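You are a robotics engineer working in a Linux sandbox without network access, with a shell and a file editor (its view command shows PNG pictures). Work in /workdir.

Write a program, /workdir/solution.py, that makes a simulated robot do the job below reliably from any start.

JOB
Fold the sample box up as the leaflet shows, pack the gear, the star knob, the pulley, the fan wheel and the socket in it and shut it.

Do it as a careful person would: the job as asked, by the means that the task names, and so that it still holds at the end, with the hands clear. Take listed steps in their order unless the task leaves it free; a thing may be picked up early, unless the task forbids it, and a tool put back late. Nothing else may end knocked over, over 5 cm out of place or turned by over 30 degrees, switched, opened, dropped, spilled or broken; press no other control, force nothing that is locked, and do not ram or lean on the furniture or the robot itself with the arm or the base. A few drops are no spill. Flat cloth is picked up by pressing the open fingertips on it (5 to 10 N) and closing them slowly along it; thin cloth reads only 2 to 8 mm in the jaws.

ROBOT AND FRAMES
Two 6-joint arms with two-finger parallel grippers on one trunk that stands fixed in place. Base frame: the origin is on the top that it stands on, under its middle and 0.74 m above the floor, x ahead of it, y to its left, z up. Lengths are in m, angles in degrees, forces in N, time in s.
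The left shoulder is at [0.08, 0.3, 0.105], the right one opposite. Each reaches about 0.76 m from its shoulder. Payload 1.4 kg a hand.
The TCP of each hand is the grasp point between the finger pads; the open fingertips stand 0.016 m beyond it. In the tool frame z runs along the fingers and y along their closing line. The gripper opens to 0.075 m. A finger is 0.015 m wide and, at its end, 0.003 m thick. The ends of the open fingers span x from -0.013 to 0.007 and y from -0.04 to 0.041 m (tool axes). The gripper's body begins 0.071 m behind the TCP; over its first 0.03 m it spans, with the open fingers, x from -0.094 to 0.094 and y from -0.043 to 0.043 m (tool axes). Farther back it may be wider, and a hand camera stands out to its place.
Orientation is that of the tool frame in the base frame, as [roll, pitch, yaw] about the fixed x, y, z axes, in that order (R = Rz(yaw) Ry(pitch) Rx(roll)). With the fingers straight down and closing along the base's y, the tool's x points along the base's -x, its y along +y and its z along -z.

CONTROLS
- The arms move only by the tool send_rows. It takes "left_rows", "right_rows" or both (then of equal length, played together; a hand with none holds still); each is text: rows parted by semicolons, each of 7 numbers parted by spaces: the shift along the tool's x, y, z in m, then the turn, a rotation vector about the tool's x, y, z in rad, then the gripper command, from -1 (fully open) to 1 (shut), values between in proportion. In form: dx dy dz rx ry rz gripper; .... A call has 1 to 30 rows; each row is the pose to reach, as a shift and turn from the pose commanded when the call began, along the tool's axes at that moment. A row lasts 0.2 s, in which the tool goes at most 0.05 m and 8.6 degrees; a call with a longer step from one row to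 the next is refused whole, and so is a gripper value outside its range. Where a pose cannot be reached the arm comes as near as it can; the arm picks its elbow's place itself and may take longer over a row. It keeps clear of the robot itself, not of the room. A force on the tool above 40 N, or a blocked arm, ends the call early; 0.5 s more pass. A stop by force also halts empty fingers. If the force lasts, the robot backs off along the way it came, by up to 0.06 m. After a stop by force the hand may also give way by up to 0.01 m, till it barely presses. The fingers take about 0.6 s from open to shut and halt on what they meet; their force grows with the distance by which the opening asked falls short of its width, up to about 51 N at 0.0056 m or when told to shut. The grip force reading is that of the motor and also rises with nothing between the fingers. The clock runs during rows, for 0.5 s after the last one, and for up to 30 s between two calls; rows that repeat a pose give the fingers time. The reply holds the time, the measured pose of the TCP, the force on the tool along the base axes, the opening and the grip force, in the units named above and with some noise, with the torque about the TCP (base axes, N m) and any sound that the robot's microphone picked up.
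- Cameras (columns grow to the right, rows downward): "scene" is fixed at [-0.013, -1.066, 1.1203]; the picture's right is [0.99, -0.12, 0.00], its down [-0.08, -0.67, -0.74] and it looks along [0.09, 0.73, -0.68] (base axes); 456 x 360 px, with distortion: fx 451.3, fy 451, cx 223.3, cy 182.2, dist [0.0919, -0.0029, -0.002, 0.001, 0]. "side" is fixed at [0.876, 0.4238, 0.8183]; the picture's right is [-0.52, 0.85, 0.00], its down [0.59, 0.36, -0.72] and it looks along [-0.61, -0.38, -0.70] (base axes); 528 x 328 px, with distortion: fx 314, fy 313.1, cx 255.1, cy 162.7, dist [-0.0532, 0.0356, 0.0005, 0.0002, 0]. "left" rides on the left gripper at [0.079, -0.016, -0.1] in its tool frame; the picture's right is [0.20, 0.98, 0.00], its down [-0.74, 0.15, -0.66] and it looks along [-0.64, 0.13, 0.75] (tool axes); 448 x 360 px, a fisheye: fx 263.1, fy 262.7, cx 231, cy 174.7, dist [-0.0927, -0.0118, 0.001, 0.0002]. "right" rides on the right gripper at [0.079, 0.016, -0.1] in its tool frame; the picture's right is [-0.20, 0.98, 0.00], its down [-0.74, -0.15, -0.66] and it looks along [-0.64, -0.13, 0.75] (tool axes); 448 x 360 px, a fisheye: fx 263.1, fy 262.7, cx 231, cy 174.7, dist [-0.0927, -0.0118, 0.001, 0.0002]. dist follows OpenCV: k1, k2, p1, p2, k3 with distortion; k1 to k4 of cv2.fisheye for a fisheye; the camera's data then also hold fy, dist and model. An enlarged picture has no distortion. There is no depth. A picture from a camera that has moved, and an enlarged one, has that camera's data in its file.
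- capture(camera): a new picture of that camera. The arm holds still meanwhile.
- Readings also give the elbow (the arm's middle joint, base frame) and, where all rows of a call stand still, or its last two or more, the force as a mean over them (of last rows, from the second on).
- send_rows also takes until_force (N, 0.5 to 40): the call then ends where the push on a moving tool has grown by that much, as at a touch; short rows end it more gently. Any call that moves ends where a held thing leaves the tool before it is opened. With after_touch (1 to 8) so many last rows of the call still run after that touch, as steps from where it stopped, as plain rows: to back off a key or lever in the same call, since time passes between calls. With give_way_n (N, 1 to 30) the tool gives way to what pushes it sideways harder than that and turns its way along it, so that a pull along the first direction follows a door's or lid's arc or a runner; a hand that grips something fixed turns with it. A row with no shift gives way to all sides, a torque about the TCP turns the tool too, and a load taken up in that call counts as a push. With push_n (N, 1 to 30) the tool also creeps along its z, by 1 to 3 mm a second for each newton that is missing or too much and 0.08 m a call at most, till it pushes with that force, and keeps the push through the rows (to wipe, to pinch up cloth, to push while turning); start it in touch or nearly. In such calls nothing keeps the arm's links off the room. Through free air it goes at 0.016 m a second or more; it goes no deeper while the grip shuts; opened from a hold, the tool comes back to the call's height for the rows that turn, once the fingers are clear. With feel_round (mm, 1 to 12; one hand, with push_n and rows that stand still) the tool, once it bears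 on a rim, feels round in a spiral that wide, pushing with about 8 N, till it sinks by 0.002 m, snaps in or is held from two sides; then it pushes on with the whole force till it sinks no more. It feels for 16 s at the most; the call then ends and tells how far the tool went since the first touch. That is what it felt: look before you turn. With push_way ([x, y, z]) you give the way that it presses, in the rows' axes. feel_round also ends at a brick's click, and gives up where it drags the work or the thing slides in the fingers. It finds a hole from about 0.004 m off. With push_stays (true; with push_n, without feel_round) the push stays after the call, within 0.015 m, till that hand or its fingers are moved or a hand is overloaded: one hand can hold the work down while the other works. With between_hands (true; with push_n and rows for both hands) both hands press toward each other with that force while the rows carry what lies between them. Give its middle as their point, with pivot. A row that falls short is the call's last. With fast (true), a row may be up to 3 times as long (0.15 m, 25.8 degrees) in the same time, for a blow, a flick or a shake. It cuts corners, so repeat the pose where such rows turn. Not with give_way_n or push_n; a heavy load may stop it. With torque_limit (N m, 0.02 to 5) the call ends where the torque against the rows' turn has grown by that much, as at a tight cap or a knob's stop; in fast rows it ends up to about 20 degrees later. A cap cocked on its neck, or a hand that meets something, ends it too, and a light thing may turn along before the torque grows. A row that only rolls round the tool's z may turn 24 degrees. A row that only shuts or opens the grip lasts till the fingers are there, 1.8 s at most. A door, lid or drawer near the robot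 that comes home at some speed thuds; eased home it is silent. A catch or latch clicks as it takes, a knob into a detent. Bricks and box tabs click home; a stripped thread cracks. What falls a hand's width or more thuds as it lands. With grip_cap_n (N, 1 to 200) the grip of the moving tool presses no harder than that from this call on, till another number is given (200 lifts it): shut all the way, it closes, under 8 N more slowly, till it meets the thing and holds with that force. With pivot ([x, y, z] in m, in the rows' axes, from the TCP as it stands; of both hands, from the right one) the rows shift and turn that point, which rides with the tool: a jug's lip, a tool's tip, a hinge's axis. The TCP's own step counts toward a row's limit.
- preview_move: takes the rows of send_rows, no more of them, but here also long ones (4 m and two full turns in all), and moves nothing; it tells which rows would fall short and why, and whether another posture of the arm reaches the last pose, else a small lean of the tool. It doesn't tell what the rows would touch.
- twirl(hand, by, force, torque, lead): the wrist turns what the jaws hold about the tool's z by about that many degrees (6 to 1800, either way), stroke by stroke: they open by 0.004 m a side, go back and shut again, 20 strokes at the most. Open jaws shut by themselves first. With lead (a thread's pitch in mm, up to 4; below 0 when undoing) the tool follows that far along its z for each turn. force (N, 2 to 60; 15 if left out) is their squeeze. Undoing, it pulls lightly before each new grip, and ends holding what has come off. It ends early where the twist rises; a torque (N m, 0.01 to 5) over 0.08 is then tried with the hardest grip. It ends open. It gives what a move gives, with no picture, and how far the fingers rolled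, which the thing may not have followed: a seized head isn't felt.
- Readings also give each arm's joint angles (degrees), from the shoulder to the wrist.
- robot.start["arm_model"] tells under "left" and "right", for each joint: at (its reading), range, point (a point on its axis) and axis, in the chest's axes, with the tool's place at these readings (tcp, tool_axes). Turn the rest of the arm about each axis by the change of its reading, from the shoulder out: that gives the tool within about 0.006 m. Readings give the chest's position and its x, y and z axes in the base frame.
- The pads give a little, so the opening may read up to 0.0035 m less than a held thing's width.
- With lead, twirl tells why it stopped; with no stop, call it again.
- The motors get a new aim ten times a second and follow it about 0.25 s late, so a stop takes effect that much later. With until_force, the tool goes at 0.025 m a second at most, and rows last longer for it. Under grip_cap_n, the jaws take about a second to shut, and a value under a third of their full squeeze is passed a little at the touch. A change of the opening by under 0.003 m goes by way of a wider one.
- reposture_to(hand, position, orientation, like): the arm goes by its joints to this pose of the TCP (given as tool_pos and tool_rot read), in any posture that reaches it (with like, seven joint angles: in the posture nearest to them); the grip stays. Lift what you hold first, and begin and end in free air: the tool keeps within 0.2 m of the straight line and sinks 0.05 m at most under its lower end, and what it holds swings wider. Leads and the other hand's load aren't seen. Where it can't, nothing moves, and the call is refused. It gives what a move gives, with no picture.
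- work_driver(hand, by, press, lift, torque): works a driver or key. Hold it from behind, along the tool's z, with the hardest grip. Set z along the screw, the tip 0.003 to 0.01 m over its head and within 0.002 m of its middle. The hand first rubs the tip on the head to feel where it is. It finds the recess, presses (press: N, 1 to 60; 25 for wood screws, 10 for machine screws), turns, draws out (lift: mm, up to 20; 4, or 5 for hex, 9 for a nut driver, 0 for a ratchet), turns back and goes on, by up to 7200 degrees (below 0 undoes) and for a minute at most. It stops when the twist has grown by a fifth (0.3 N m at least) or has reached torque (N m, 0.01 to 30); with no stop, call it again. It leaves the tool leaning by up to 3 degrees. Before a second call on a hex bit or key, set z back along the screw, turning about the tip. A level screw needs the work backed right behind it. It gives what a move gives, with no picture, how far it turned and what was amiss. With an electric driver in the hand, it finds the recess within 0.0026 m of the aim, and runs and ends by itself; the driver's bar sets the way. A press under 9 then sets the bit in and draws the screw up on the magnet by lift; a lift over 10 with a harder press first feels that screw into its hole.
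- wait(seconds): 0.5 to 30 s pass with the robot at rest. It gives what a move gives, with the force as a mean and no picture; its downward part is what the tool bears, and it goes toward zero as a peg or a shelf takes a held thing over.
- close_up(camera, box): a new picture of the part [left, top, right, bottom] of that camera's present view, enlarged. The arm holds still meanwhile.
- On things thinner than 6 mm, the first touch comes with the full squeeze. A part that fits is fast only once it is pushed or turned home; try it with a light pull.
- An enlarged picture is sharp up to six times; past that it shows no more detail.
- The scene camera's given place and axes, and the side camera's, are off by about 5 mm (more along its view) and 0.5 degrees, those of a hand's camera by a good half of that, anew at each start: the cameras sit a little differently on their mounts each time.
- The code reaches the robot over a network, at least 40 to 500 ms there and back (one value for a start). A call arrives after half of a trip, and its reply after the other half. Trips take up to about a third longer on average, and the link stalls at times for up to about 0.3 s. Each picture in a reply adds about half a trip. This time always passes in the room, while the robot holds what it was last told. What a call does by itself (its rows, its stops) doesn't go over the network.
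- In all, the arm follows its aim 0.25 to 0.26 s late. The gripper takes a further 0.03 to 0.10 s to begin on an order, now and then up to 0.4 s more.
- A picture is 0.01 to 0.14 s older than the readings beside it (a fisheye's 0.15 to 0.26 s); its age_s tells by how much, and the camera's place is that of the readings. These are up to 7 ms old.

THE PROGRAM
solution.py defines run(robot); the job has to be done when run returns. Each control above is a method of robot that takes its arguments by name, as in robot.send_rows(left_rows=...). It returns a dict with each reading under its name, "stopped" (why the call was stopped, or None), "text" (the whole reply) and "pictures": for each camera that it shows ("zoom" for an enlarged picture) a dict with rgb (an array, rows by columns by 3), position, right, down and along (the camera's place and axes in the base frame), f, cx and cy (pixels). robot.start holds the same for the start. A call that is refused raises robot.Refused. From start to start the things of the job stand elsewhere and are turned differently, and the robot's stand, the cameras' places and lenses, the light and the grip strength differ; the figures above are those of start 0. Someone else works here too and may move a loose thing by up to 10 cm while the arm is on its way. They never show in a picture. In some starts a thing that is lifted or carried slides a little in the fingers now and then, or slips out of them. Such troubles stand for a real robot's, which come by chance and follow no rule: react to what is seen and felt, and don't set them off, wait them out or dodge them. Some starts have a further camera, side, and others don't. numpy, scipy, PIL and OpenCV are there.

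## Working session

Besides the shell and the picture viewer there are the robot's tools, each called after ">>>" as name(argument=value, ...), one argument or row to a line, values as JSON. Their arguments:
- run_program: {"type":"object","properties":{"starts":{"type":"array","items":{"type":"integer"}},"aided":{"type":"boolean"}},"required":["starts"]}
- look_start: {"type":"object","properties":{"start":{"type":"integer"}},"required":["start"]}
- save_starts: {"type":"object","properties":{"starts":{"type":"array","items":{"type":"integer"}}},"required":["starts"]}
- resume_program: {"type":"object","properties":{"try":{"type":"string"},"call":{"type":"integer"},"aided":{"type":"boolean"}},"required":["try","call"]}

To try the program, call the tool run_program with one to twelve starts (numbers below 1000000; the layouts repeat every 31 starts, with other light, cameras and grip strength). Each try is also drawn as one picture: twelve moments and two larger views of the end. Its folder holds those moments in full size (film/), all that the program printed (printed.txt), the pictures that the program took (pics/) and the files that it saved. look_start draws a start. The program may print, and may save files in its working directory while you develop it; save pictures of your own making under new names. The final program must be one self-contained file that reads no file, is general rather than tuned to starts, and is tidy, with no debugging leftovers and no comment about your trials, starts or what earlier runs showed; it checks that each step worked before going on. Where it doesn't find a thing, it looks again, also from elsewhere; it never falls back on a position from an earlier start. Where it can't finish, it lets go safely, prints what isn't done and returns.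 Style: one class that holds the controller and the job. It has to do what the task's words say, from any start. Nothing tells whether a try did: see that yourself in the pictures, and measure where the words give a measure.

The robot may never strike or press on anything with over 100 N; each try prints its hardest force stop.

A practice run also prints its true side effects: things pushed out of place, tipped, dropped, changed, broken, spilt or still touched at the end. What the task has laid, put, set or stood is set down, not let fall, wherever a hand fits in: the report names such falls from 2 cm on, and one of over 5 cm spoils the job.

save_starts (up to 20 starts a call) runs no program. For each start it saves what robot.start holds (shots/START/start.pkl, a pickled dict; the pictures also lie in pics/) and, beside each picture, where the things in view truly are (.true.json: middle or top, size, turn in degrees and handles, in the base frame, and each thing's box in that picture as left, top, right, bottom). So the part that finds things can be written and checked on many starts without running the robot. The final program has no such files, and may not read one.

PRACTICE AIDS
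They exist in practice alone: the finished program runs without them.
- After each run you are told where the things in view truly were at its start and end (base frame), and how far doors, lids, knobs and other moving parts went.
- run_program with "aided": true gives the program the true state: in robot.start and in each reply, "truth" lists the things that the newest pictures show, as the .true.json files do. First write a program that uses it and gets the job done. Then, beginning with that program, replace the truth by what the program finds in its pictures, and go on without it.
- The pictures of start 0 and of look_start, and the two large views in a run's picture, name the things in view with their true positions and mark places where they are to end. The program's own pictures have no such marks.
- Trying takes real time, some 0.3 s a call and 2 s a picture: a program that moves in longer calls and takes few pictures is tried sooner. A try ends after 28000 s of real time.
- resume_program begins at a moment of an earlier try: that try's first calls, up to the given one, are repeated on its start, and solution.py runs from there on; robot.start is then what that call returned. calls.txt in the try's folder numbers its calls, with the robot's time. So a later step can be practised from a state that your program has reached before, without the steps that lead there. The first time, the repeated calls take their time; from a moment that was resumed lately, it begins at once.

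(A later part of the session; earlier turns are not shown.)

```bash
cd /workdir && for s in 3 18 94 100 108 118 120 4 9 11 14; do echo "=== $s"; sed -n '/MARK.*pack the socket/,$p' runs/055_start$s/dev.txt | grep -v "station\|rise\| over \|>>" | cut -c1-170 | head -34; done | head -230
```

```text
=== 3
== MARK 546 pack the socket t=876 cpu=52
  plan bw l lf m0.82: l (-1, 0, 0) | r (-1, 0, 0) [0.0 -72]
551 look  | err box [1.6 -0.3] -0.1  share 0.86 cpu 0.1
556 look  | err box [1.8 0.6] -0.1  share 0.84 cpu 0.1
  holder r z 43.0 lean 43 F [-0.2 -2.8 10.9]
570 relax l at [-0.6 60 46] lag [0.6 0.6 1.2] F [0.2 -0.8 2.4] w 45.4 
574 look  | err box [1.1 -1.0] 0.1 rbe-7 lbe-6 share 0.92 cpu 0.2
577 tuck r at [-0.2 -60 109] lag [0.2 0.3 -1.2] F [0.3 -0.2 1.3] w 26.9 
579 tuck r at [0.1 -56 90] lag [-0.1 -0.3 1.3] F [-1.5 -2.3 1.4] w 26.9 bw=86 lbe=89 l=73 lf=64
581 tuck r at [-0.7 -49 86] lag [0.7 -1.2 0.7] F [-0.8 -3.8 1.2] w 26.7 lf=83
583 tuck r at [-1.0 -47 81] lag [1.0 -1.4 -0.1] F [1.2 -3.5 0.8] w 26.8 moved [-1.5 3.9] -0 l=76 lf=86
585 tuck r at [-1.2 -47 72] lag [1.2 -2.6 -2.7] F [1.9 -2.3 5.2] w 26.5 moved [-1.5 6.5] -0 l=79 lf=85
587 tuck r at [-2.0 -47 69] lag [2.0 -4.5 -9.2] F [-0.5 -7.4 12.1] w 26.9 moved [-1.5 6.5] -0 lf=87
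589 free r at [-0.4 -118 118] lag [0.4 0.6 1.2] F [-1.6 1.0 -0.3] w 0.0 moved [-1.5 6.2] -0 lf=55
592 look moved [-1.5 6.2] -0  | err box [0.9 -0.7] 0.1 rbe-7 lbe-5 share 0.90 cpu 0.4
595 tuck r at [0.0 -66 83] lag [-0.0 -0.0 -1.6] F [-0.2 -0.4 1.4] w 27.4 l=77
597 tuck r at [-0.5 -55 89] lag [0.5 -1.4 1.8] F [0.5 -1.5 -1.0] w 27.4 
599 tuck r at [-1.3 -49 86] lag [1.3 -0.2 0.5] F [-0.4 -3.9 1.7] w 27.2 l=80
601 tuck r at [-1.8 -47 81] lag [1.8 0.8 0.6] F [-0.5 -6.1 2.0] w 27.2 moved [-1.8 3.7] -0 l=81 lf=57
603 tuck r at [-2.0 -49 69] lag [2.0 0.6 0.2] F [0.1 -4.7 4.5] w 27.2 moved [-2.2 4.4] -0 l=86 lf=53
605 tuck r at [-2.6 -51 63] lag [2.6 -1.3 -3.5] F [3.5 -6.7 9.4] w 27.3 moved [-2.2 4.7] -0 l=88 lf=37
607 free r at [-0.4 -118 118] lag [0.4 0.4 1.3] F [0.5 0.5 -1.1] w 0.0 moved [-2.0 4.5] -0 l=80 lf=46
610 look moved [-2.0 4.5] -0  | err box [1.2 -1.0] 0.1 rbe-9 lbe-6 lf+46 share 0.78 cpu 0.2
613 press r at [-1.4 -54 49] lag [1.4 1.7 -0.7] F [-1.3 -4.5 6.0] w 0.0 l=91 lf=3
619 look l=74 lf=21 | err box [1.5 -0.5] 0.1 lf+20 rbe-9 lbe-6 share 0.76 cpu 0.4
shut the lid: the lid has sprung open again
shut the lid: no place was found to work at
shut the lid: no place was found to work at
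shut the lid: no place was found to work at
shut the lid: no place was found to work at
shut the lid: no place was found to work at
TROUBLE could not shut the lid
end n 622 t 960 real 1696 cpu 62
=== 18
== MARK 562 pack the socket t=951 cpu=59
  plan bw l lf m0.90: l (-1, 15, 0) | r (-1, 0, 0) [0.0 -72]
567 look  | err box [2.3 1.1] 0.1 lf-4 share 0.83 cpu 0.1
572 look moved [-2.6 -0.9] 0  | err box [2.6 1.4] -0.1 lf-3 llw+4 share 0.85 cpu 0.2
  holder r z 46.6 lean 45 F [0.5 -0.9 13.1]
586 relax l at [-1.6 61 49] lag [1.6 1.4 -0.6] F [-0.4 0.5 3.5] w 45.1 moved [-2.6 -1.9] -0 
590 look moved [-2.7 -2.0] -0  | err box [2.5 0.7] 0.4 lbe-5 rbe-6 llw+4 share 0.87 cpu 0.2
593 tuck r at [-0.7 -58 113] lag [0.7 -0.2 -2.0] F [0.9 -0.5 1.3] w 27.3 
595 tuck r at [-1.1 -56 90] lag [1.1 -0.2 1.3] F [-0.5 -1.5 1.6] w 27.3 bw=85 l=76 lf=63
597 tuck r at [-1.6 -50 85] lag [1.6 -0.8 1.9] F [1.6 -3.6 2.3] w 27.6 moved [-2.7 1.4] 0 lf=84
599 tuck r at [-2.1 -47 81] lag [2.1 -1.1 0.3] F [0.4 -5.0 1.6] w 27.6 moved [-3.0 3.4] -0 l=77 lf=89
601 tuck r at [-2.1 -47 73] lag [2.1 -2.8 -3.6] F [-0.6 -5.1 6.6] w 27.4 moved [-3.0 5.4] -0 l=80
603 tuck r at [-2.1 -47 69] lag [2.1 -4.6 -9.5] F [1.0 -7.7 11.8] w 27.6 moved [-3.0 5.4] -0 
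605 free r at [1.5 -118 120] lag [-1.5 0.8 -0.3] F [-1.4 0.6 1.1] w 0.3 moved [-3.1 5.4] -0 lf=87
608 look moved [-3.1 5.4] -0  | err box [2.8 0.4] 0.1 lbe-5 rbe-6 lf+9 llw+4 share 0.86 cpu 0.4
612 press r at [-0.4 -52 82] lag [0.0 0.0 0.0] F [-2.5 -1.5 1.1] w 0.3 moved [-2.7 -0.7] -0 
618 look moved [-2.7 -0.7] -0  | err box [2.3 -0.2] -0.3 lf+9 lbe-5 rbe-6 share 0.83 cpu 0.4
shut the lid: the lid has sprung open again
shut the lid: no place was found to work at
shut the lid: no place was found to work at
shut the lid: no place was found to work at
shut the lid: no place was found to work at
shut the lid: no place was found to work at
TROUBLE could not shut the lid
end n 621 t 1025 real 1828 cpu 68
=== 94
== MARK 554 pack the socket t=859 cpu=55
  plan bw l lf m0.90: l (-1, 15, 0) | r (-1, 0, 0) [0.0 -72]
559 look  | err box [2.0 -0.3] -0.0  share 0.83 cpu 0.1
564 look  | err box [2.2 0.5] -0.2  share 0.84 cpu 0.1
  holder r z 45.7 lean 45 F [0.1 0.0 11.9]
578 relax l at [-0.2 61 49] lag [0.2 0.8 -0.5] F [1.6 -1.5 2.1] w 45.4 moved [-2.0 -2.6] -0 
582 look moved [-2.1 -2.6] -0  | err box [1.2 -0.4] 0.2 lf-4 lbe-5 rbe-6 share 0.87 cpu 0.2
585 tuck r at [-1.5 -58 117] lag [1.5 0.4 -0.6] F [0.6 -0.9 2.1] w 27.6 
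587 tuck r at [-1.4 -57 90] lag [1.4 0.5 0.6] F [-0.8 -1.5 1.9] w 27.6 bw=85 lbe=89 l=74 lf=63 rbe=89
589 tuck r at [-1.9 -50 86] lag [1.9 -0.7 0.1] F [-1.0 -3.8 1.0] w 27.5 moved [-1.4 2.1] 0 lf=85
591 tuck r at [-1.7 -47 82] lag [1.7 -1.8 -0.5] F [0.1 -3.3 1.8] w 27.5 moved [-1.4 4.8] 0 l=76 lf=89
593 tuck r at [-1.8 -47 72] lag [1.8 -2.7 -2.5] F [0.3 -1.6 3.8] w 27.2 moved [-1.4 7.8] 0 l=79 lf=86
595 tuck r at [-2.0 -47 70] lag [2.0 -5.1 -10.5] F [1.0 -6.5 12.5] w 27.6 moved [-1.4 8.1] 0 
597 free r at [3.0 -118 119] lag [-3.0 0.0 0.3] F [-2.5 0.8 -1.0] w 0.2 moved [-1.5 8.0] 0 lf=55
600 look moved [-1.5 8.0] 0 l=78 | err box [1.3 -0.3] -0.0 lbe-5 rbe-7 share 0.86 cpu 0.4
603 tuck r at [0.4 -67 85] lag [-0.4 0.7 -1.1] F [-0.4 -0.3 0.6] w 27.0 
605 tuck r at [-0.2 -55 91] lag [0.2 -1.6 0.1] F [-2.4 -1.1 -0.2] w 27.0 
607 tuck r at [-2.3 -50 84] lag [2.3 0.4 1.6] F [-1.7 -5.6 0.1] w 26.9 moved [-1.8 2.4] -0 l=81 lf=57
609 tuck r at [-2.8 -48 79] lag [2.8 1.3 2.0] F [0.3 -7.4 2.0] w 27.0 moved [-2.4 4.4] -0 l=82 lf=59
611 tuck r at [-3.0 -50 68] lag [3.0 1.4 1.0] F [-1.3 -5.0 5.8] w 26.9 moved [-2.4 5.4] -0 l=87 lf=48
613 tuck r at [-2.7 -51 64] lag [2.7 -0.7 -4.4] F [0.8 -6.3 10.6] w 27.2 moved [-2.4 5.7] -0 l=88 lf=35
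615 free r at [-0.7 -118 120] lag [0.7 0.8 -0.1] F [-1.9 0.7 -1.1] w 0.0 moved [-2.5 4.3] -1 bw=87 llw=95 l=80 lf=45
618 look moved [-2.5 4.3] -1  | err box [1.4 0.1] 0.1 lbe-5 rbe-6 lf+47 share 0.62 cpu 0.2
621 press r at [-2.5 -53 49] lag [2.5 1.1 -1.4] F [-1.7 -3.7 8.1] w 0.0 l=91 lf=1
627 look bw=84 l=75 lf=18 | err box [1.4 -0.4] -0.0 lf+21 lbe-4 share 0.72 cpu 0.3
shut the lid: the lid has sprung open again
shut the lid: no place was found to work at
shut the lid: no place was found to work at
shut the lid: no place was found to work at
shut the lid: no place was found to work at
shut the lid: no place was found to work at
TROUBLE could not shut the lid
end n 630 t 935 real 1674 cpu 65
=== 100
== MARK 589 pack the socket t=923 cpu=60
  plan  m0.59: r ('front wall', -30, 1, -30) 
594 look  | err box [2.1 -0.3] 0.2 lbe+3 share 0.88 cpu 0.2
597 pinch r at [31 -73 25] lag [-1.2 -0.3 -0.6] F [-0.5 -0.3 0.4] w 8.8 moved [-2.3 1.5] 0 iw=90
603 look moved [-4.3 1.4] 0 wt=89 | err box [2.2 0.6] -0.0  share 0.92 cpu 0.1
  plan bw l lf m0.85: l (-1, 0, 0) | r (-1, 0, 0) [0.0 -72]
607 look  | err box [2.0 0.9] -0.1  share 0.88 cpu 0.1
612 look  | err box [2.0 1.9] -0.2  share 0.86 cpu 0.1
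  holder r z 46.3 lean 45 F [0.0 -2.0 14.1]
626 relax l at [0.6 60 48] lag [-0.6 1.2 -0.6] F [-1.2 0.4 2.0] w 45.3 moved [-2.4 -2.2] 0 
630 look moved [-2.5 -1.8] 0  | err box [1.9 -0.5] 0.2 rbe-7 lbe-4 share 0.90 cpu 0.2
633 tuck r at [0.2 -58 111] lag [-0.2 -0.7 -1.6] F [0.5 -0.7 1.1] w 27.3 
635 tuck r at [0.1 -55 91] lag [-0.1 -1.4 -0.6] F [0.6 -2.6 1.6] w 27.4 bw=85 l=75 lf=67
637 tuck r at [-0.8 -50 85] lag [0.8 -1.3 0.5] F [1.7 -3.1 1.2] w 27.7 moved [-2.1 2.4] -0 lf=85
639 tuck r at [-1.2 -47 81] lag [1.2 -1.5 -0.8] F [-0.5 -4.0 2.1] w 27.7 moved [-2.1 4.1] -0 l=77 lf=91
641 tuck r at [-1.2 -48 70] lag [1.2 -2.5 -1.4] F [-0.6 -2.5 1.7] w 27.7 moved [-2.4 5.4] -1 l=81
643 tuck r at [-1.2 -49 59] lag [1.2 -3.1 -0.5] F [3.1 -0.4 1.1] w 27.0 moved [-2.1 6.1] -0 l=85
645 free r at [0.7 -118 119] lag [-0.7 0.4 0.2] F [-3.8 1.0 -1.6] w 0.2 moved [-2.3 6.0] -1 
648 look moved [-2.3 6.0] -1  | err box [1.7 1.0] 0.0 rbe-6 lbe-3 share 0.89 cpu 0.3
651 press r at [-0.6 -54 46] lag [0.6 2.3 1.7] F [0.2 0.6 1.6] w 0.2 bw=87 l=93 lf=86
657 look  | err box [1.3 1.2] -0.0 l-5 rbe-5 share 0.80 cpu 0.4
== MARK 657 shut the lid t=997 cpu=63
DONE
end n 659 t 1003 real 1787 cpu 63
=== 108
== MARK 583 pack the socket t=826 cpu=57
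  plan bw l lf m0.86: l (-1, 0, 0) | r (-1, 0, 0) [0.0 -72]
588 look  | err box [2.3 0.2] 0.2 lf-4 share 0.83 cpu 0.1
593 look  | err box [2.4 0.6] 0.3 lf-4 share 0.78 cpu 0.1
  holder r z 46.1 lean 45 F [1.3 -1.1 11.4]
607 relax l at [-1.2 61 46] lag [1.2 0.1 1.4] F [2.6 -1.3 3.3] w 45.7 moved [-2.4 -1.5] -0 
611 look moved [-2.4 -1.5] -0 lf=50 | err box [2.4 0.8] 0.1 lbe-5 rbe-6 share 0.80 cpu 0.2
614 tuck r at [-0.2 -61 104] lag [0.2 -1.1 -1.1] F [-0.1 -0.5 0.2] w 26.6 moved [-2.4 -0.8] -0 
616 tuck r at [-1.2 -56 89] lag [1.2 -0.5 1.1] F [0.3 -2.2 2.6] w 26.5 bw=85 l=76 lf=58
618 tuck r at [-1.9 -50 83] lag [1.9 -1.1 1.8] F [-0.9 -3.5 2.5] w 26.6 moved [-2.4 3.9] -0 l=80 lf=62
620 tuck r at [-2.4 -48 80] lag [2.4 -1.1 0.3] F [0.3 -4.8 2.8] w 26.6 moved [-2.7 6.2] -0 lf=64
622 tuck r at [-2.1 -49 69] lag [2.1 -1.6 -0.9] F [0.3 -3.9 4.2] w 26.6 moved [-2.7 8.2] -0 l=85 lf=56
624 tuck r at [-2.6 -51 64] lag [2.6 -1.8 -5.7] F [2.9 -6.8 9.8] w 26.6 moved [-2.7 8.9] -0 l=87 lf=45
626 free r at [-2.8 -120 122] lag [2.8 2.3 -2.0] F [-0.3 -0.6 -0.9] w 0.1 moved [-2.7 8.9] -0 l=82
629 look moved [-2.7 8.9] -0  | err box [2.5 0.6] -0.1 rbe-8 lbe-7 lf+47 share 0.66 cpu 0.4
632 press r at [-2.4 -52 50] lag [2.4 0.3 -2.4] F [-0.5 -1.0 8.3] w 0.1 moved [-2.4 -0.7] 0 l=91 lf=4
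638 look moved [-2.4 -0.7] 0 l=74 lf=21 | err box [2.4 -1.5] -0.0 lf+8 rbe-8 lbe-7 share 0.81 cpu 0.4
shut the lid: the lid has sprung open again
shut the lid: no place was found to work at
shut the lid: no place was found to work at
shut the lid: no place was found to work at
shut the lid: no place was found to work at
shut the lid: no place was found to work at
TROUBLE could not shut the lid
end n 641 t 886 real 1563 cpu 67
=== 118
== MARK 617 pack the socket t=1007 cpu=133
  plan bw l lf m0.90: l (-1, 15, 0) | r (-1, 0, 0) [0.0 -72]
622 look  | err box [1.5 0.2] -0.2  share 0.82 cpu 0.2
627 look  | err box [1.5 0.8] -0.1  share 0.76 cpu 0.1
  holder r z 45.8 lean 45 F [0.0 -0.9 13.0]
641 relax l at [-0.4 61 49] lag [0.4 1.3 -0.3] F [1.3 -3.3 2.6] w 46.0 moved [-1.5 -3.2] -0 
645 look moved [-1.4 -3.1] -0  | err box [1.2 -0.8] -0.1 lbe-4 rbe-7 share 0.87 cpu 0.2
648 tuck r at [-0.0 -58 113] lag [0.0 -0.3 -1.0] F [1.3 0.7 0.1] w 26.8 
650 tuck r at [-0.4 -56 90] lag [0.4 -0.9 0.7] F [0.6 -0.8 1.1] w 26.8 moved [-1.6 2.4] -0 bw=85 lbe=89 l=75 lf=62 rbe=89
652 tuck r at [-1.0 -49 85] lag [1.0 -2.1 1.3] F [-0.3 -4.4 0.0] w 26.9 moved [-1.7 3.4] -0 lf=84
654 tuck r at [-0.6 -46 80] lag [0.6 -2.0 1.2] F [-0.2 -4.2 1.3] w 27.3 moved [-1.7 5.7] -0 l=77 lf=87
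656 tuck r at [-0.7 -46 73] lag [0.7 -4.5 -3.7] F [3.7 -5.7 7.6] w 26.7 moved [-1.7 8.7] -0 l=79 lf=85
658 tuck r at [-1.2 -46 70] lag [1.2 -6.5 -10.3] F [3.4 -9.7 15.3] w 26.7 moved [-2.0 9.4] 0 iw=86 lf=87 wt=92
660 free r at [1.1 -117 118] lag [-1.1 -0.7 1.4] F [-1.4 0.6 -1.0] w 0.0 moved [-1.6 8.8] -0 lf=55
663 look moved [-1.6 8.8] -0  | err box [0.8 -0.5] -0.0 lbe-3 rbe-7 share 0.87 cpu 0.4
666 tuck r at [1.1 -66 83] lag [-1.1 -0.8 -1.0] F [-0.4 -1.0 0.9] w 26.9 
668 tuck r at [0.3 -55 89] lag [-0.3 -1.8 1.6] F [-1.0 -0.7 -0.8] w 26.9 
670 tuck r at [-1.6 -50 83] lag [1.6 0.7 3.0] F [-0.9 -5.9 0.7] w 27.2 moved [-1.5 2.4] -0 l=81 lf=58
672 tuck r at [-1.5 -49 77] lag [1.5 2.3 4.0] F [-1.8 -6.0 0.7] w 27.2 moved [-2.2 4.1] -1 l=83 lf=61
674 tuck r at [-1.2 -50 67] lag [1.2 1.5 2.0] F [2.3 -5.5 5.3] w 27.3 moved [-1.6 5.8] -0 bw=86 l=87 lf=46
676 tuck r at [-1.3 -51 63] lag [1.3 -1.0 -3.7] F [0.9 -8.0 11.8] w 27.0 moved [-1.6 6.1] -0 l=88 lf=35
678 free r at [0.7 -118 117] lag [-0.7 1.0 2.8] F [-1.5 -0.2 -0.9] w 0.0 moved [-1.6 5.4] -0 llw=94 l=82 lf=44
681 look moved [-1.6 5.4] -0  | err box [1.0 -1.1] -0.1 lbe-3 rbe-8 lf+48 share 0.66 cpu 0.2
684 press r at [-1.1 -53 49] lag [1.1 1.1 -0.7] F [0.0 -1.1 8.6] w 0.0 l=91 lf=-1
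690 look bw=84 l=75 lf=16 | err box [1.1 0.2] -0.1 lf+23 iw+3 lbe-4 share 0.73 cpu 0.4
shut the lid: the lid has sprung open again
shut the lid: no place was found to work at
shut the lid: no place was found to work at
shut the lid: no place was found to work at
shut the lid: no place was found to work at
shut the lid: no place was found to work at
TROUBLE could not shut the lid
end n 693 t 1086 real 2156 cpu 143
=== 120
== MARK 548 pack the socket t=848 cpu=49
  plan  m0.56: r ('front wall', -30, 1, -15) 
553 look  | err box [-0.3 -1.5] -0.5  share 0.84 cpu 0.1
556 pinch r at [30 -74 23] lag [-0.2 -0.5 -1.5] F [-0.9 0.3 -0.5] w 9.1 iw=90
562 look  | err box [0.8 -1.1] -0.4  share 0.91 cpu 0.1
  plan bw l lf m0.90: l (-1, 15, 0) | r (-1, 0, 0) [0.0 -72]
566 look  | err box [0.7 -1.3] -0.4 lf+3 share 0.89 cpu 0.1
571 look  | err box [0.7 -0.8] -0.4 lf+3 share 0.89 cpu 0.1
  holder r z 45.5 lean 44 F [1.4 -0.9 11.3]
585 relax l at [0.2 60 48] lag [-0.2 1.3 0.6] F [1.8 -0.3 3.1] w 45.4 lbe=90
589 look rbe=90 | err box [-0.1 -1.9] -0.4 lbe-4 rbe-8 share 0.92 cpu 0.2
592 tuck r at [-0.1 -61 104] lag [0.1 -1.5 -1.7] F [0.9 0.5 1.4] w 26.5 
594 tuck r at [-0.2 -56 89] lag [0.2 -0.8 0.8] F [0.5 -2.5 0.7] w 26.6 bw=86 l=73 lf=68
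596 tuck r at [-0.5 -50 83] lag [0.5 -1.8 2.0] F [1.8 -2.9 0.4] w 26.6 l=76 lf=87
598 tuck r at [-0.8 -47 79] lag [0.8 -1.9 0.5] F [0.4 -4.2 1.4] w 26.6 moved [-0.9 3.0] 0 lf=94
600 tuck r at [-1.4 -47 68] lag [1.4 -3.2 -0.5] F [-0.3 -2.0 2.0] w 26.5 moved [-0.8 6.0] 0 l=80 lf=91
602 tuck r at [-1.2 -49 60] lag [1.2 -3.9 -2.1] F [0.5 -1.3 2.5] w 26.6 moved [-0.8 6.7] 0 l=83
604 free r at [-1.0 -117 119] lag [1.0 -0.9 0.3] F [-0.5 0.4 -1.2] w 0.1 moved [-1.1 6.8] -0 
607 look moved [-1.1 6.8] -0  | err box [0.6 -1.5] -0.4 lbe-4 rbe-8 share 0.91 cpu 0.3
610 press r at [-0.7 -54 46] lag [0.7 1.6 1.5] F [-0.1 -0.6 3.0] w 0.1 l=93 lf=86
616 look  | err box [0.6 -1.1] -0.7 lbe-5 share 0.77 cpu 0.4
== MARK 616 shut the lid t=924 cpu=52
DONE
end n 618 t 930 real 1608 cpu 52
=== 4
== MARK 551 pack the socket t=991 cpu=45
  plan bw l lf m0.90: l (-1, 15, 0) | r (-1, 0, 0) [0.0 -72]
556 look moved [-2.7 1.7] -0  | err box [2.8 0.5] 0.3 rbe-3 share 0.83 cpu 0.1
561 look moved [-2.8 -0.5] -0  | err box [2.8 1.9] 0.2  share 0.78 cpu 0.1
  holder r z 46.6 lean 45 F [-0.5 -1.0 10.3]
575 relax l at [-0.2 60 49] lag [0.2 1.5 -0.5] F [0.4 -2.0 2.9] w 45.3 moved [-3.1 -2.7] -0 lbe=89
579 look moved [-3.1 -2.7] -0 rbe=89 | err box [2.5 0.5] 0.3 lbe-6 rbe-6 share 0.88 cpu 0.2
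582 tuck r at [-0.0 -60 106] lag [0.0 -0.2 -1.0] F [0.9 -1.1 1.7] w 27.0 moved [-2.5 -0.5] -0 
584 tuck r at [-0.2 -57 88] lag [0.2 0.4 2.1] F [-1.2 -1.5 1.7] w 27.1 moved [-2.9 0.2] -0 bw=85 l=76 lf=64
586 tuck r at [-0.6 -51 83] lag [0.6 -0.2 2.1] F [1.8 -3.5 1.9] w 26.9 moved [-2.9 0.9] -0 lf=85
588 tuck r at [-1.2 -48 78] lag [1.2 -0.4 1.9] F [0.4 -4.6 1.6] w 27.0 moved [-3.5 3.6] -0 l=78 lf=89
590 tuck r at [-1.1 -48 72] lag [1.1 -2.9 -3.9] F [1.4 -5.9 8.1] w 26.7 moved [-3.2 5.5] -0 l=80
592 tuck r at [-1.8 -47 69] lag [1.8 -4.9 -10.6] F [1.5 -9.9 16.3] w 27.2 moved [-3.2 5.9] -0 
594 free r at [1.1 -118 119] lag [-1.1 0.1 0.7] F [-1.8 0.5 -0.7] w 0.1 moved [-3.3 5.4] -0 
597 look moved [-3.3 5.4] -0  | err box [3.0 1.2] 0.2 lbe-6 rbe-5 lf+9 share 0.79 cpu 0.3
601 press r at [-0.9 -51 82] lag [0.0 0.0 0.0] F [-2.8 0.0 0.1] w 0.1 moved [-2.9 -1.1] 0 
607 look moved [-2.9 -1.4] 0  | err box [2.8 -0.8] 0.2 lf+9 lbe-7 share 0.84 cpu 0.4
shut the lid: the lid has sprung open again
shut the lid: no place was found to work at
shut the lid: no place was found to work at
shut the lid: no place was found to work at
shut the lid: no place was found to work at
shut the lid: no place was found to work at
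TROUBLE could not shut the lid
end n 610 t 1075 real 1924 cpu 55
```

```bash
cd /workdir && cat mont.py | head -30; ls runs/055_start18/pics | tail -32
```

```text
import cv2,numpy as np,sys
def mont(files,out,cols=3,scale=1.0,labels=None):
    ims=[]
    for i,f in enumerate(files):
        im=cv2.imread(f) if isinstance(f,str) else f
        if im is None: im=np.zeros((100,100,3),np.uint8)
        im=cv2.resize(im,None,fx=scale,fy=scale,interpolation=cv2.INTER_CUBIC if scale>1 else cv2.INTER_AREA)
        if labels: cv2.putText(im,str(labels[i]),(4,16),0,0.55,(0,255,255),1,cv2.LINE_AA)
        ims.append(im)
    h=max(i.shape[0] for i in ims);w=max(i.shape[1] for i in ims)
    rows=(len(ims)+cols-1)//cols
    o=np.zeros((rows*h,cols*w,3),np.uint8)
    for k,i in enumerate(ims): o[k//cols*h:k//cols*h+i.shape[0],k%cols*w:k%cols*w+i.shape[1]]=i
    cv2.imwrite(out,o)
if __name__=='__main__':
    import os
    mont(sys.argv[4:],sys.argv[1],int(sys.argv[2]),float(sys.argv[3]),[os.path.basename(f) for f in sys.argv[4:]])
642_right.json
642_right.png
645_zoom.json
645_zoom.png
647_zoom.json
647_zoom.png
649_zoom.json
649_zoom.png
651_zoom.json
651_zoom.png
653_zoom.json
653_zoom.png
655_zoom.json
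655_zoom.png
657_zoom.json
657_zoom.png
658_zoom.json
658_zoom.png
659_zoom.json
659_zoom.png
660_right.json
660_right.png
664_zoom.json
664_zoom.png
667_zoom.json
667_zoom.png
668_zoom.json
668_zoom.png
669_left.json
669_left.png
670_right.json
670_right.png
```

```bash
cd /workdir
python3 - <<'E'
import pickle,glob,os
from off import *
E
sed -n 1,80p off.py; grep -n "tuck\|rise\|over\|free\|relax" runs/055_start18/dev.txt | tail -22 | cut -c1-200
```

```text
"offline access to a logged run"
from devbot import *
import glob
from PIL import Image
class Run:
    def __init__(s,name):
        s.dir=f'/workdir/runs/{name}';L=pickle.load(open(s.dir+'/log.pkl','rb'));s.calls={l['n']:l for l in L['calls']};s.looks=L['looks']
        fs=sorted((f for f in glob.glob(s.dir+'/pics/*.png') if '/000_' not in f),key=lambda f:int(os.path.basename(f).split('_')[0]));ns=[n for n,l in s.calls.items() if n and l['pics']];s.files=dict(zip(ns[::-1],fs[::-1]))
    def picture(s,n,cam=None):
        l=s.calls[n];cam=cam or list(l['pics'])[0];f=s.files[n] if n else f'{s.dir}/pics/000_{cam}.png';assert cam in f
        return {**l['pics'][cam],'rgb':np.array(Image.open(f).convert('RGB'))}
    def bot(s,n=None,state=None):
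        b=Dev.__new__(Dev);b.log=[];b.seen={};b.restore(state or s.calls[n]['state'])
        if not hasattr(b,'arms'): b.arms=dict(NOMINAL);r=b.reading;b.reading=s.calls[0]['r'];b.first_postures={h:b.joints(h) for h in HANDS};b.reading=r
        return b
    def view(s,b,n):
        l=s.calls[n];b.reading=l['r'];return b.view_of(l['camera'],s.picture(n))
    def shots(s,a,z): return [n for n in range(a+1,z+1) if s.calls[n]['control'] in('capture','close_up')]
    def truth(s,a,z):
        T={}
        for n in s.shots(a,z): T.update({t['name']:t for t in s.calls[n]['truth'] or []})
        return T
def draw(view,poses,scale=2,reach=4,img=None):
    im=cv2.resize(view.picture['rgb'] if img is None else img,None,fx=scale,fy=scale,interpolation=cv2.INTER_CUBIC)
    dark=cv2.resize(np.uint8(view.range<np.inf),None,fx=scale,fy=scale,interpolation=cv2.INTER_NEAREST)>0;im[dark]=im[dark]*.7+(0,0,40)
    e=visible_edges(view,poses);m,c=find_edges(view,e,reach)
    for p,k,o,d in zip(pixels(view,e.points),c,e.outer,m):
        cv2.circle(im,tuple(int(x) for x in (p+.5)*scale-.5),1,((0,255,0) if o else (0,255,255)) if k>.5 and abs(d)<2.2 else (255,0,0) if o else (255,0,255),-1)
    return im
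def sheet(ims,cols,out,size=(448,360)):
    ims=[cv2.resize(i,size,interpolation=cv2.INTER_AREA) for i in ims];ims+=[ims[0]*0]*(-len(ims)%cols)
    Image.fromarray(np.vstack([np.hstack(ims[i:i+cols]) for i in range(0,len(ims),cols)])).save(out)
33:136 over r at [-60 0.6 24] lag [1.3 -0.6 -0.0] F [-7.7 0.8 8.3] w 0.1 lbe=-13 lfe=-13 ls=141
47:167 over l at [61 -54 19.1] lag [-5.6 -0.1 0.8] F [-0.2 -4.8 2.0] w 0.0 rfe=145
54:185 over r at [-59 -50 17.3] lag [2.5 -1.4 0.2] F [3.5 -1.2 -0.4] w 0.0 lfe=136 ls=80
101:283 over r at [-65 44 16.5] lag [4.0 2.2 -0.3] F [3.5 1.3 0.0] w 0.0 lbe=149
108:301 over l at [50 59 19.5] lag [-5.6 -1.5 -1.2] F [-0.3 3.9 1.6] w 0.0 rbe=145
142:419 over r at [-57 203 11.8] lag [-0.8 1.3 1.2] F [-0.8 0.5 2.4] w 0.0 moved [-1.4 3.4] 0 llw=158
149:441 over l at [61 228 10.8] lag [-2.9 -2.0 2.2] F [2.3 -1.6 1.6] w 0.0 moved [-1.3 4.2] -0 rlw=162
155:456 over l at [1.0 262 29] lag [-1.0 -0.1 -0.3] F [1.9 4.2 0.6] w 0.0 lf=99
208:574 rise l at [-1.8 98 165] lag [1.8 -0.4 -0.3] F [1.8 2.2 0.7] w 0.0 moved [-2.6 -1.4] 0 l=4
209:576 over l at [-2.4 86 128] lag [2.4 1.0 -2.3] F [0.9 0.9 1.9] w 0.0 moved [-2.5 -1.2] -0 bw=83
210:578 over l at [-2.5 89 72] lag [2.5 1.7 -3.1] F [0.1 0.5 2.0] w 44.9 moved [-2.6 -1.3] -0 bw=88 lbe=89 rbe=89
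211:580 over l at [-3.7 65 60] lag [3.7 3.3 -4.7] F [-0.7 7.8 6.0] w 49.2 moved [-2.6 -1.6] -0 bw=90 l=32
212:582 over l at [-3.3 61 55] lag [3.3 3.6 -2.3] F [1.6 3.4 0.5] w 47.1 moved [-2.6 -1.9] -0 l=48
213:584 over l at [-3.4 58 51] lag [3.4 4.2 -1.8] F [-2.0 4.7 2.6] w 45.2 moved [-2.6 -1.9] -0 l=62
214:586 relax l at [-1.6 61 49] lag [1.6 1.4 -0.6] F [-0.4 0.5 3.5] w 45.1 moved [-2.6 -1.9] -0 
216:593 tuck r at [-0.7 -58 113] lag [0.7 -0.2 -2.0] F [0.9 -0.5 1.3] w 27.3 
217:595 tuck r at [-1.1 -56 90] lag [1.1 -0.2 1.3] F [-0.5 -1.5 1.6] w 27.3 bw=85 l=76 lf=63
218:597 tuck r at [-1.6 -50 85] lag [1.6 -0.8 1.9] F [1.6 -3.6 2.3] w 27.6 moved [-2.7 1.4] 0 lf=84
219:599 tuck r at [-2.1 -47 81] lag [2.1 -1.1 0.3] F [0.4 -5.0 1.6] w 27.6 moved [-3.0 3.4] -0 l=77 lf=89
220:601 tuck r at [-2.1 -47 73] lag [2.1 -2.8 -3.6] F [-0.6 -5.1 6.6] w 27.4 moved [-3.0 5.4] -0 l=80
221:603 tuck r at [-2.1 -47 69] lag [2.1 -4.6 -9.5] F [1.0 -7.7 11.8] w 27.6 moved [-3.0 5.4] -0 
222:605 free r at [1.5 -118 120] lag [-1.5 0.8 -0.3] F [-1.4 0.6 1.1] w 0.3 moved [-3.1 5.4] -0 lf=87
```

```bash
cd /workdir && p=runs/055_start18/pics; python3 mont.py v/a.png 3 0.9 $p/642_right.png $p/645_zoom.png $p/647_zoom.png $p/649_zoom.png $p/651_zoom.png $p/653_zoom.png $p/655_zoom.png $p/657_zoom.png $p/660_right.png
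```

```text
(no output)
```

View /workdir/v/a.png

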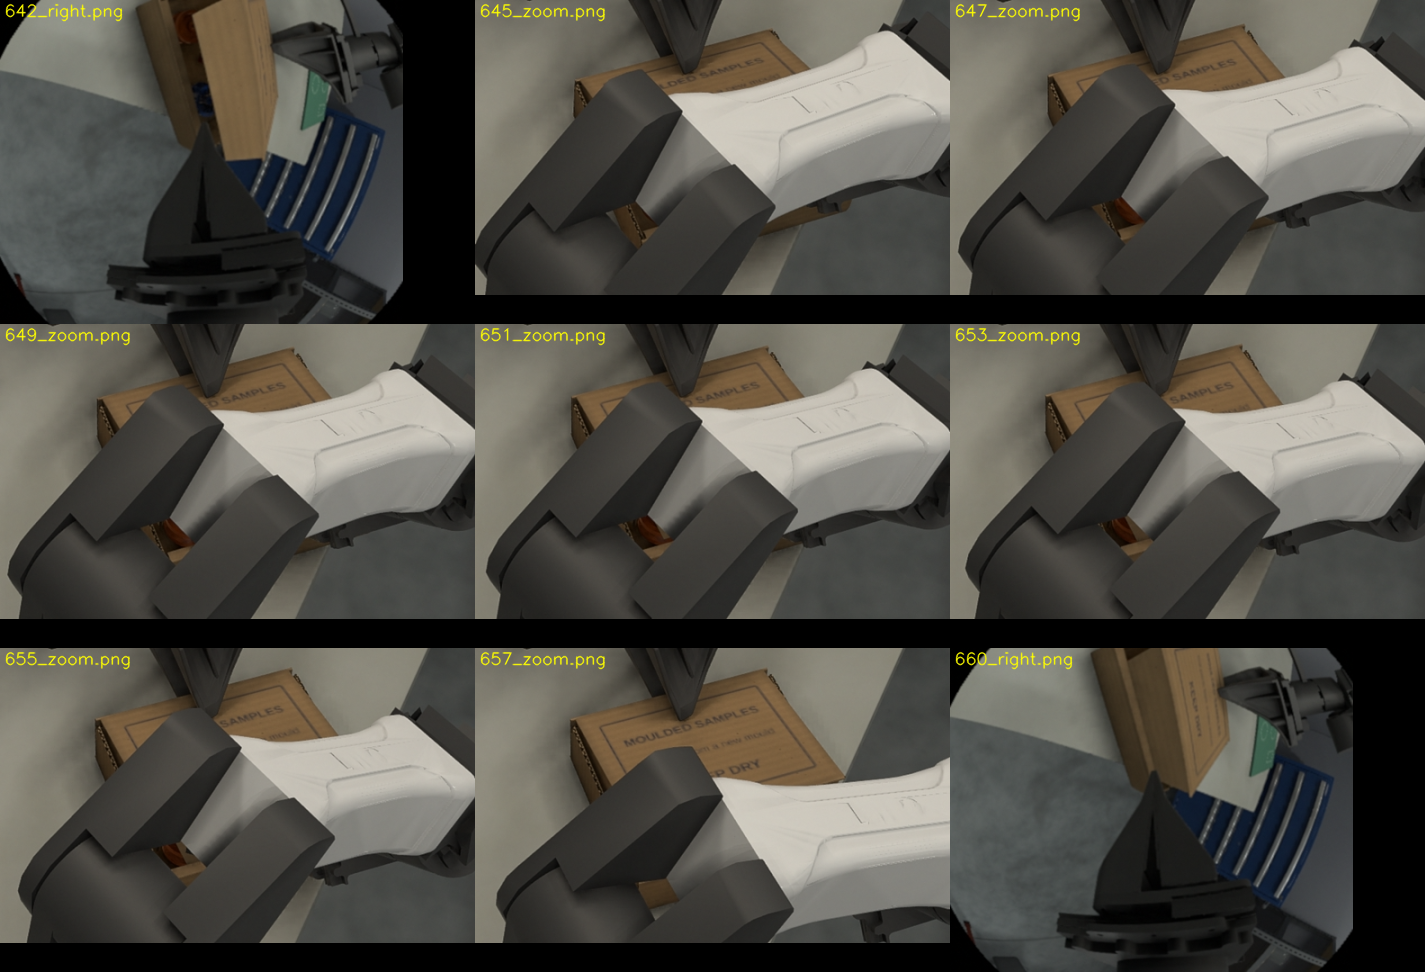

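```bash
cd /workdir && for s in 0 3 18 94 100 108 118 120 4 9 11 14; do echo "=== $s $(grep '^survey' runs/055_start$s/dev.txt | cut -c1-120)"; sed '/MARK.*pack the socket/,$d' runs/055_start$s/dev.txt | grep -E "^[a-z].*: |RESYNC|>>" | grep -v "heard" | cut -c1-150 | uniq -c| head -12; grep -E " (shut|eased|dragged|press) |click" runs/055_start$s/dev.txt | sed '/shut the/d' | awk '{printf "%s ", ($1==">>")?"CLICK":$2}'; echo; done; sed -n '/MARK.*roll the inner/,$p' runs/055_start0/dev.txt | cut -c1-150 | head -50
```

```text
=== 0 survey box [-1.3 -0.4] 0.4  edge -44 327 at [187 -6.8] 45 ['scene', 'side']
      7 fold the left back ear: no place was found to work at
shut eased CLICK dragged press 
=== 3 survey box [-0.1 -1.2] -0.1  edge -45 327 at [215 41] 62 ['scene', 'side']
shut eased dragged shut eased CLICK dragged press press 
=== 18 survey box [1.4 0.7] -0.2  edge -45 326 at [229 27] 13 ['scene', 'side']
shut eased CLICK dragged press press 
=== 94 survey box [-0.7 -1.2] 0.2  edge -45 327 at [225 9.9] 70 ['scene', 'side']
shut eased CLICK dragged press press 
=== 100 survey box [0.9 -1.5] -0.0  edge -45 325 at [190 27] 40 ['scene', 'side']
shut eased CLICK dragged press press 
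=== 108 survey box [0.8 -0.9] 0.0  edge -45 327 at [226 61] 37 ['scene', 'side']
shut eased CLICK dragged press press 
=== 118 survey box [0.5 -0.5] -0.1  edge -45 327 at [266 107] 40 ['scene', 'side']
      5 fold the left back ear: no posture was found for the arms
shut eased CLICK dragged press press 
=== 120 survey box [-0.4 -1.6] -0.2  edge -44 328 at [214 10.2] 50 ['scene', 'side']
shut eased CLICK dragged press press 
=== 4 survey box [1.8 -1.5] 0.1  edge -45 329 at [273 73] 38 ['scene', 'side']
shut eased CLICK dragged press press 
=== 9 survey box [0.6 -0.6] -0.2  edge -45 326 at [220 27] 44 ['scene', 'side']
shut eased CLICK dragged press press 
=== 11 survey box [0.0 -1.7] 0.2  edge -45 328 at [219 55] 37 ['scene', 'side']
      1 pack the fan wheel: the fan wheel has been moved
shut eased CLICK dragged press press 
=== 14 survey box [0.6 -0.9] -0.2  edge -45 326 at [249 82] 43 ['scene', 'side']
shut eased CLICK dragged press press 
== MARK 259 roll the inner wall home t=382 cpu=27
259 station [366 -74] 46 merit 0.00 
259 station [346 -96] 46 merit 0.00 
259 station [387 -53] 46 merit 0.00 
259 station [325 -117] 46 merit 0.00 
259 station [408 -31] 46 merit 0.00 
259 station [304 -139] 46 merit 0.00 
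259 station [429 -9.7] 46 merit 0.00 
259 station [283 -161] 46 merit 0.00 
259 station [450 11.9] 46 merit -0.29 
259 station [262 -182] 46 merit 0.00 
259 station [471 33] 46 merit -2.29 
259 station [241 -204] 46 merit 0.00 
259 station [492 55] 46 merit -4.29 
fold the left back ear: no place was found to work at
262 station [366 -74] 46 merit 0.00 
262 station [346 -96] 46 merit 0.00 
262 station [387 -53] 46 merit 0.00 
262 station [325 -117] 46 merit 0.00 
262 station [408 -31] 46 merit 0.00 
262 station [304 -139] 46 merit 0.00 
262 station [429 -9.7] 46 merit 0.00 
262 station [283 -161] 46 merit 0.00 
262 station [450 11.9] 46 merit -0.29 
262 station [262 -182] 46 merit 0.00 
262 station [471 33] 46 merit -2.29 
262 station [241 -204] 46 merit 0.00 
262 station [492 55] 46 merit -4.29 
fold the left back ear: no place was found to work at
262 station [366 -74] 46 merit 0.00 
262 station [346 -96] 46 merit 0.00 
262 station [387 -53] 46 merit 0.00 
262 station [325 -117] 46 merit 0.00 
262 station [408 -31] 46 merit 0.00 
262 station [304 -139] 46 merit 0.00 
262 station [429 -9.7] 46 merit 0.00 
262 station [283 -161] 46 merit 0.00 
262 station [450 11.9] 46 merit -0.29 
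262 station [262 -182] 46 merit 0.00 
262 station [471 33] 46 merit -2.29 
262 station [241 -204] 46 merit 0.00 
262 station [492 55] 46 merit -4.29 
fold the left back ear: no place was found to work at
262 station [366 -74] 46 merit 0.00 
262 station [346 -96] 46 merit 0.00 
262 station [387 -53] 46 merit 0.00 
262 station [325 -117] 46 merit 0.00 
262 station [408 -31] 46 merit 0.00 
262 station [304 -139] 46 merit 0.00 
262 station [429 -9.7] 46 merit 0.00 
```

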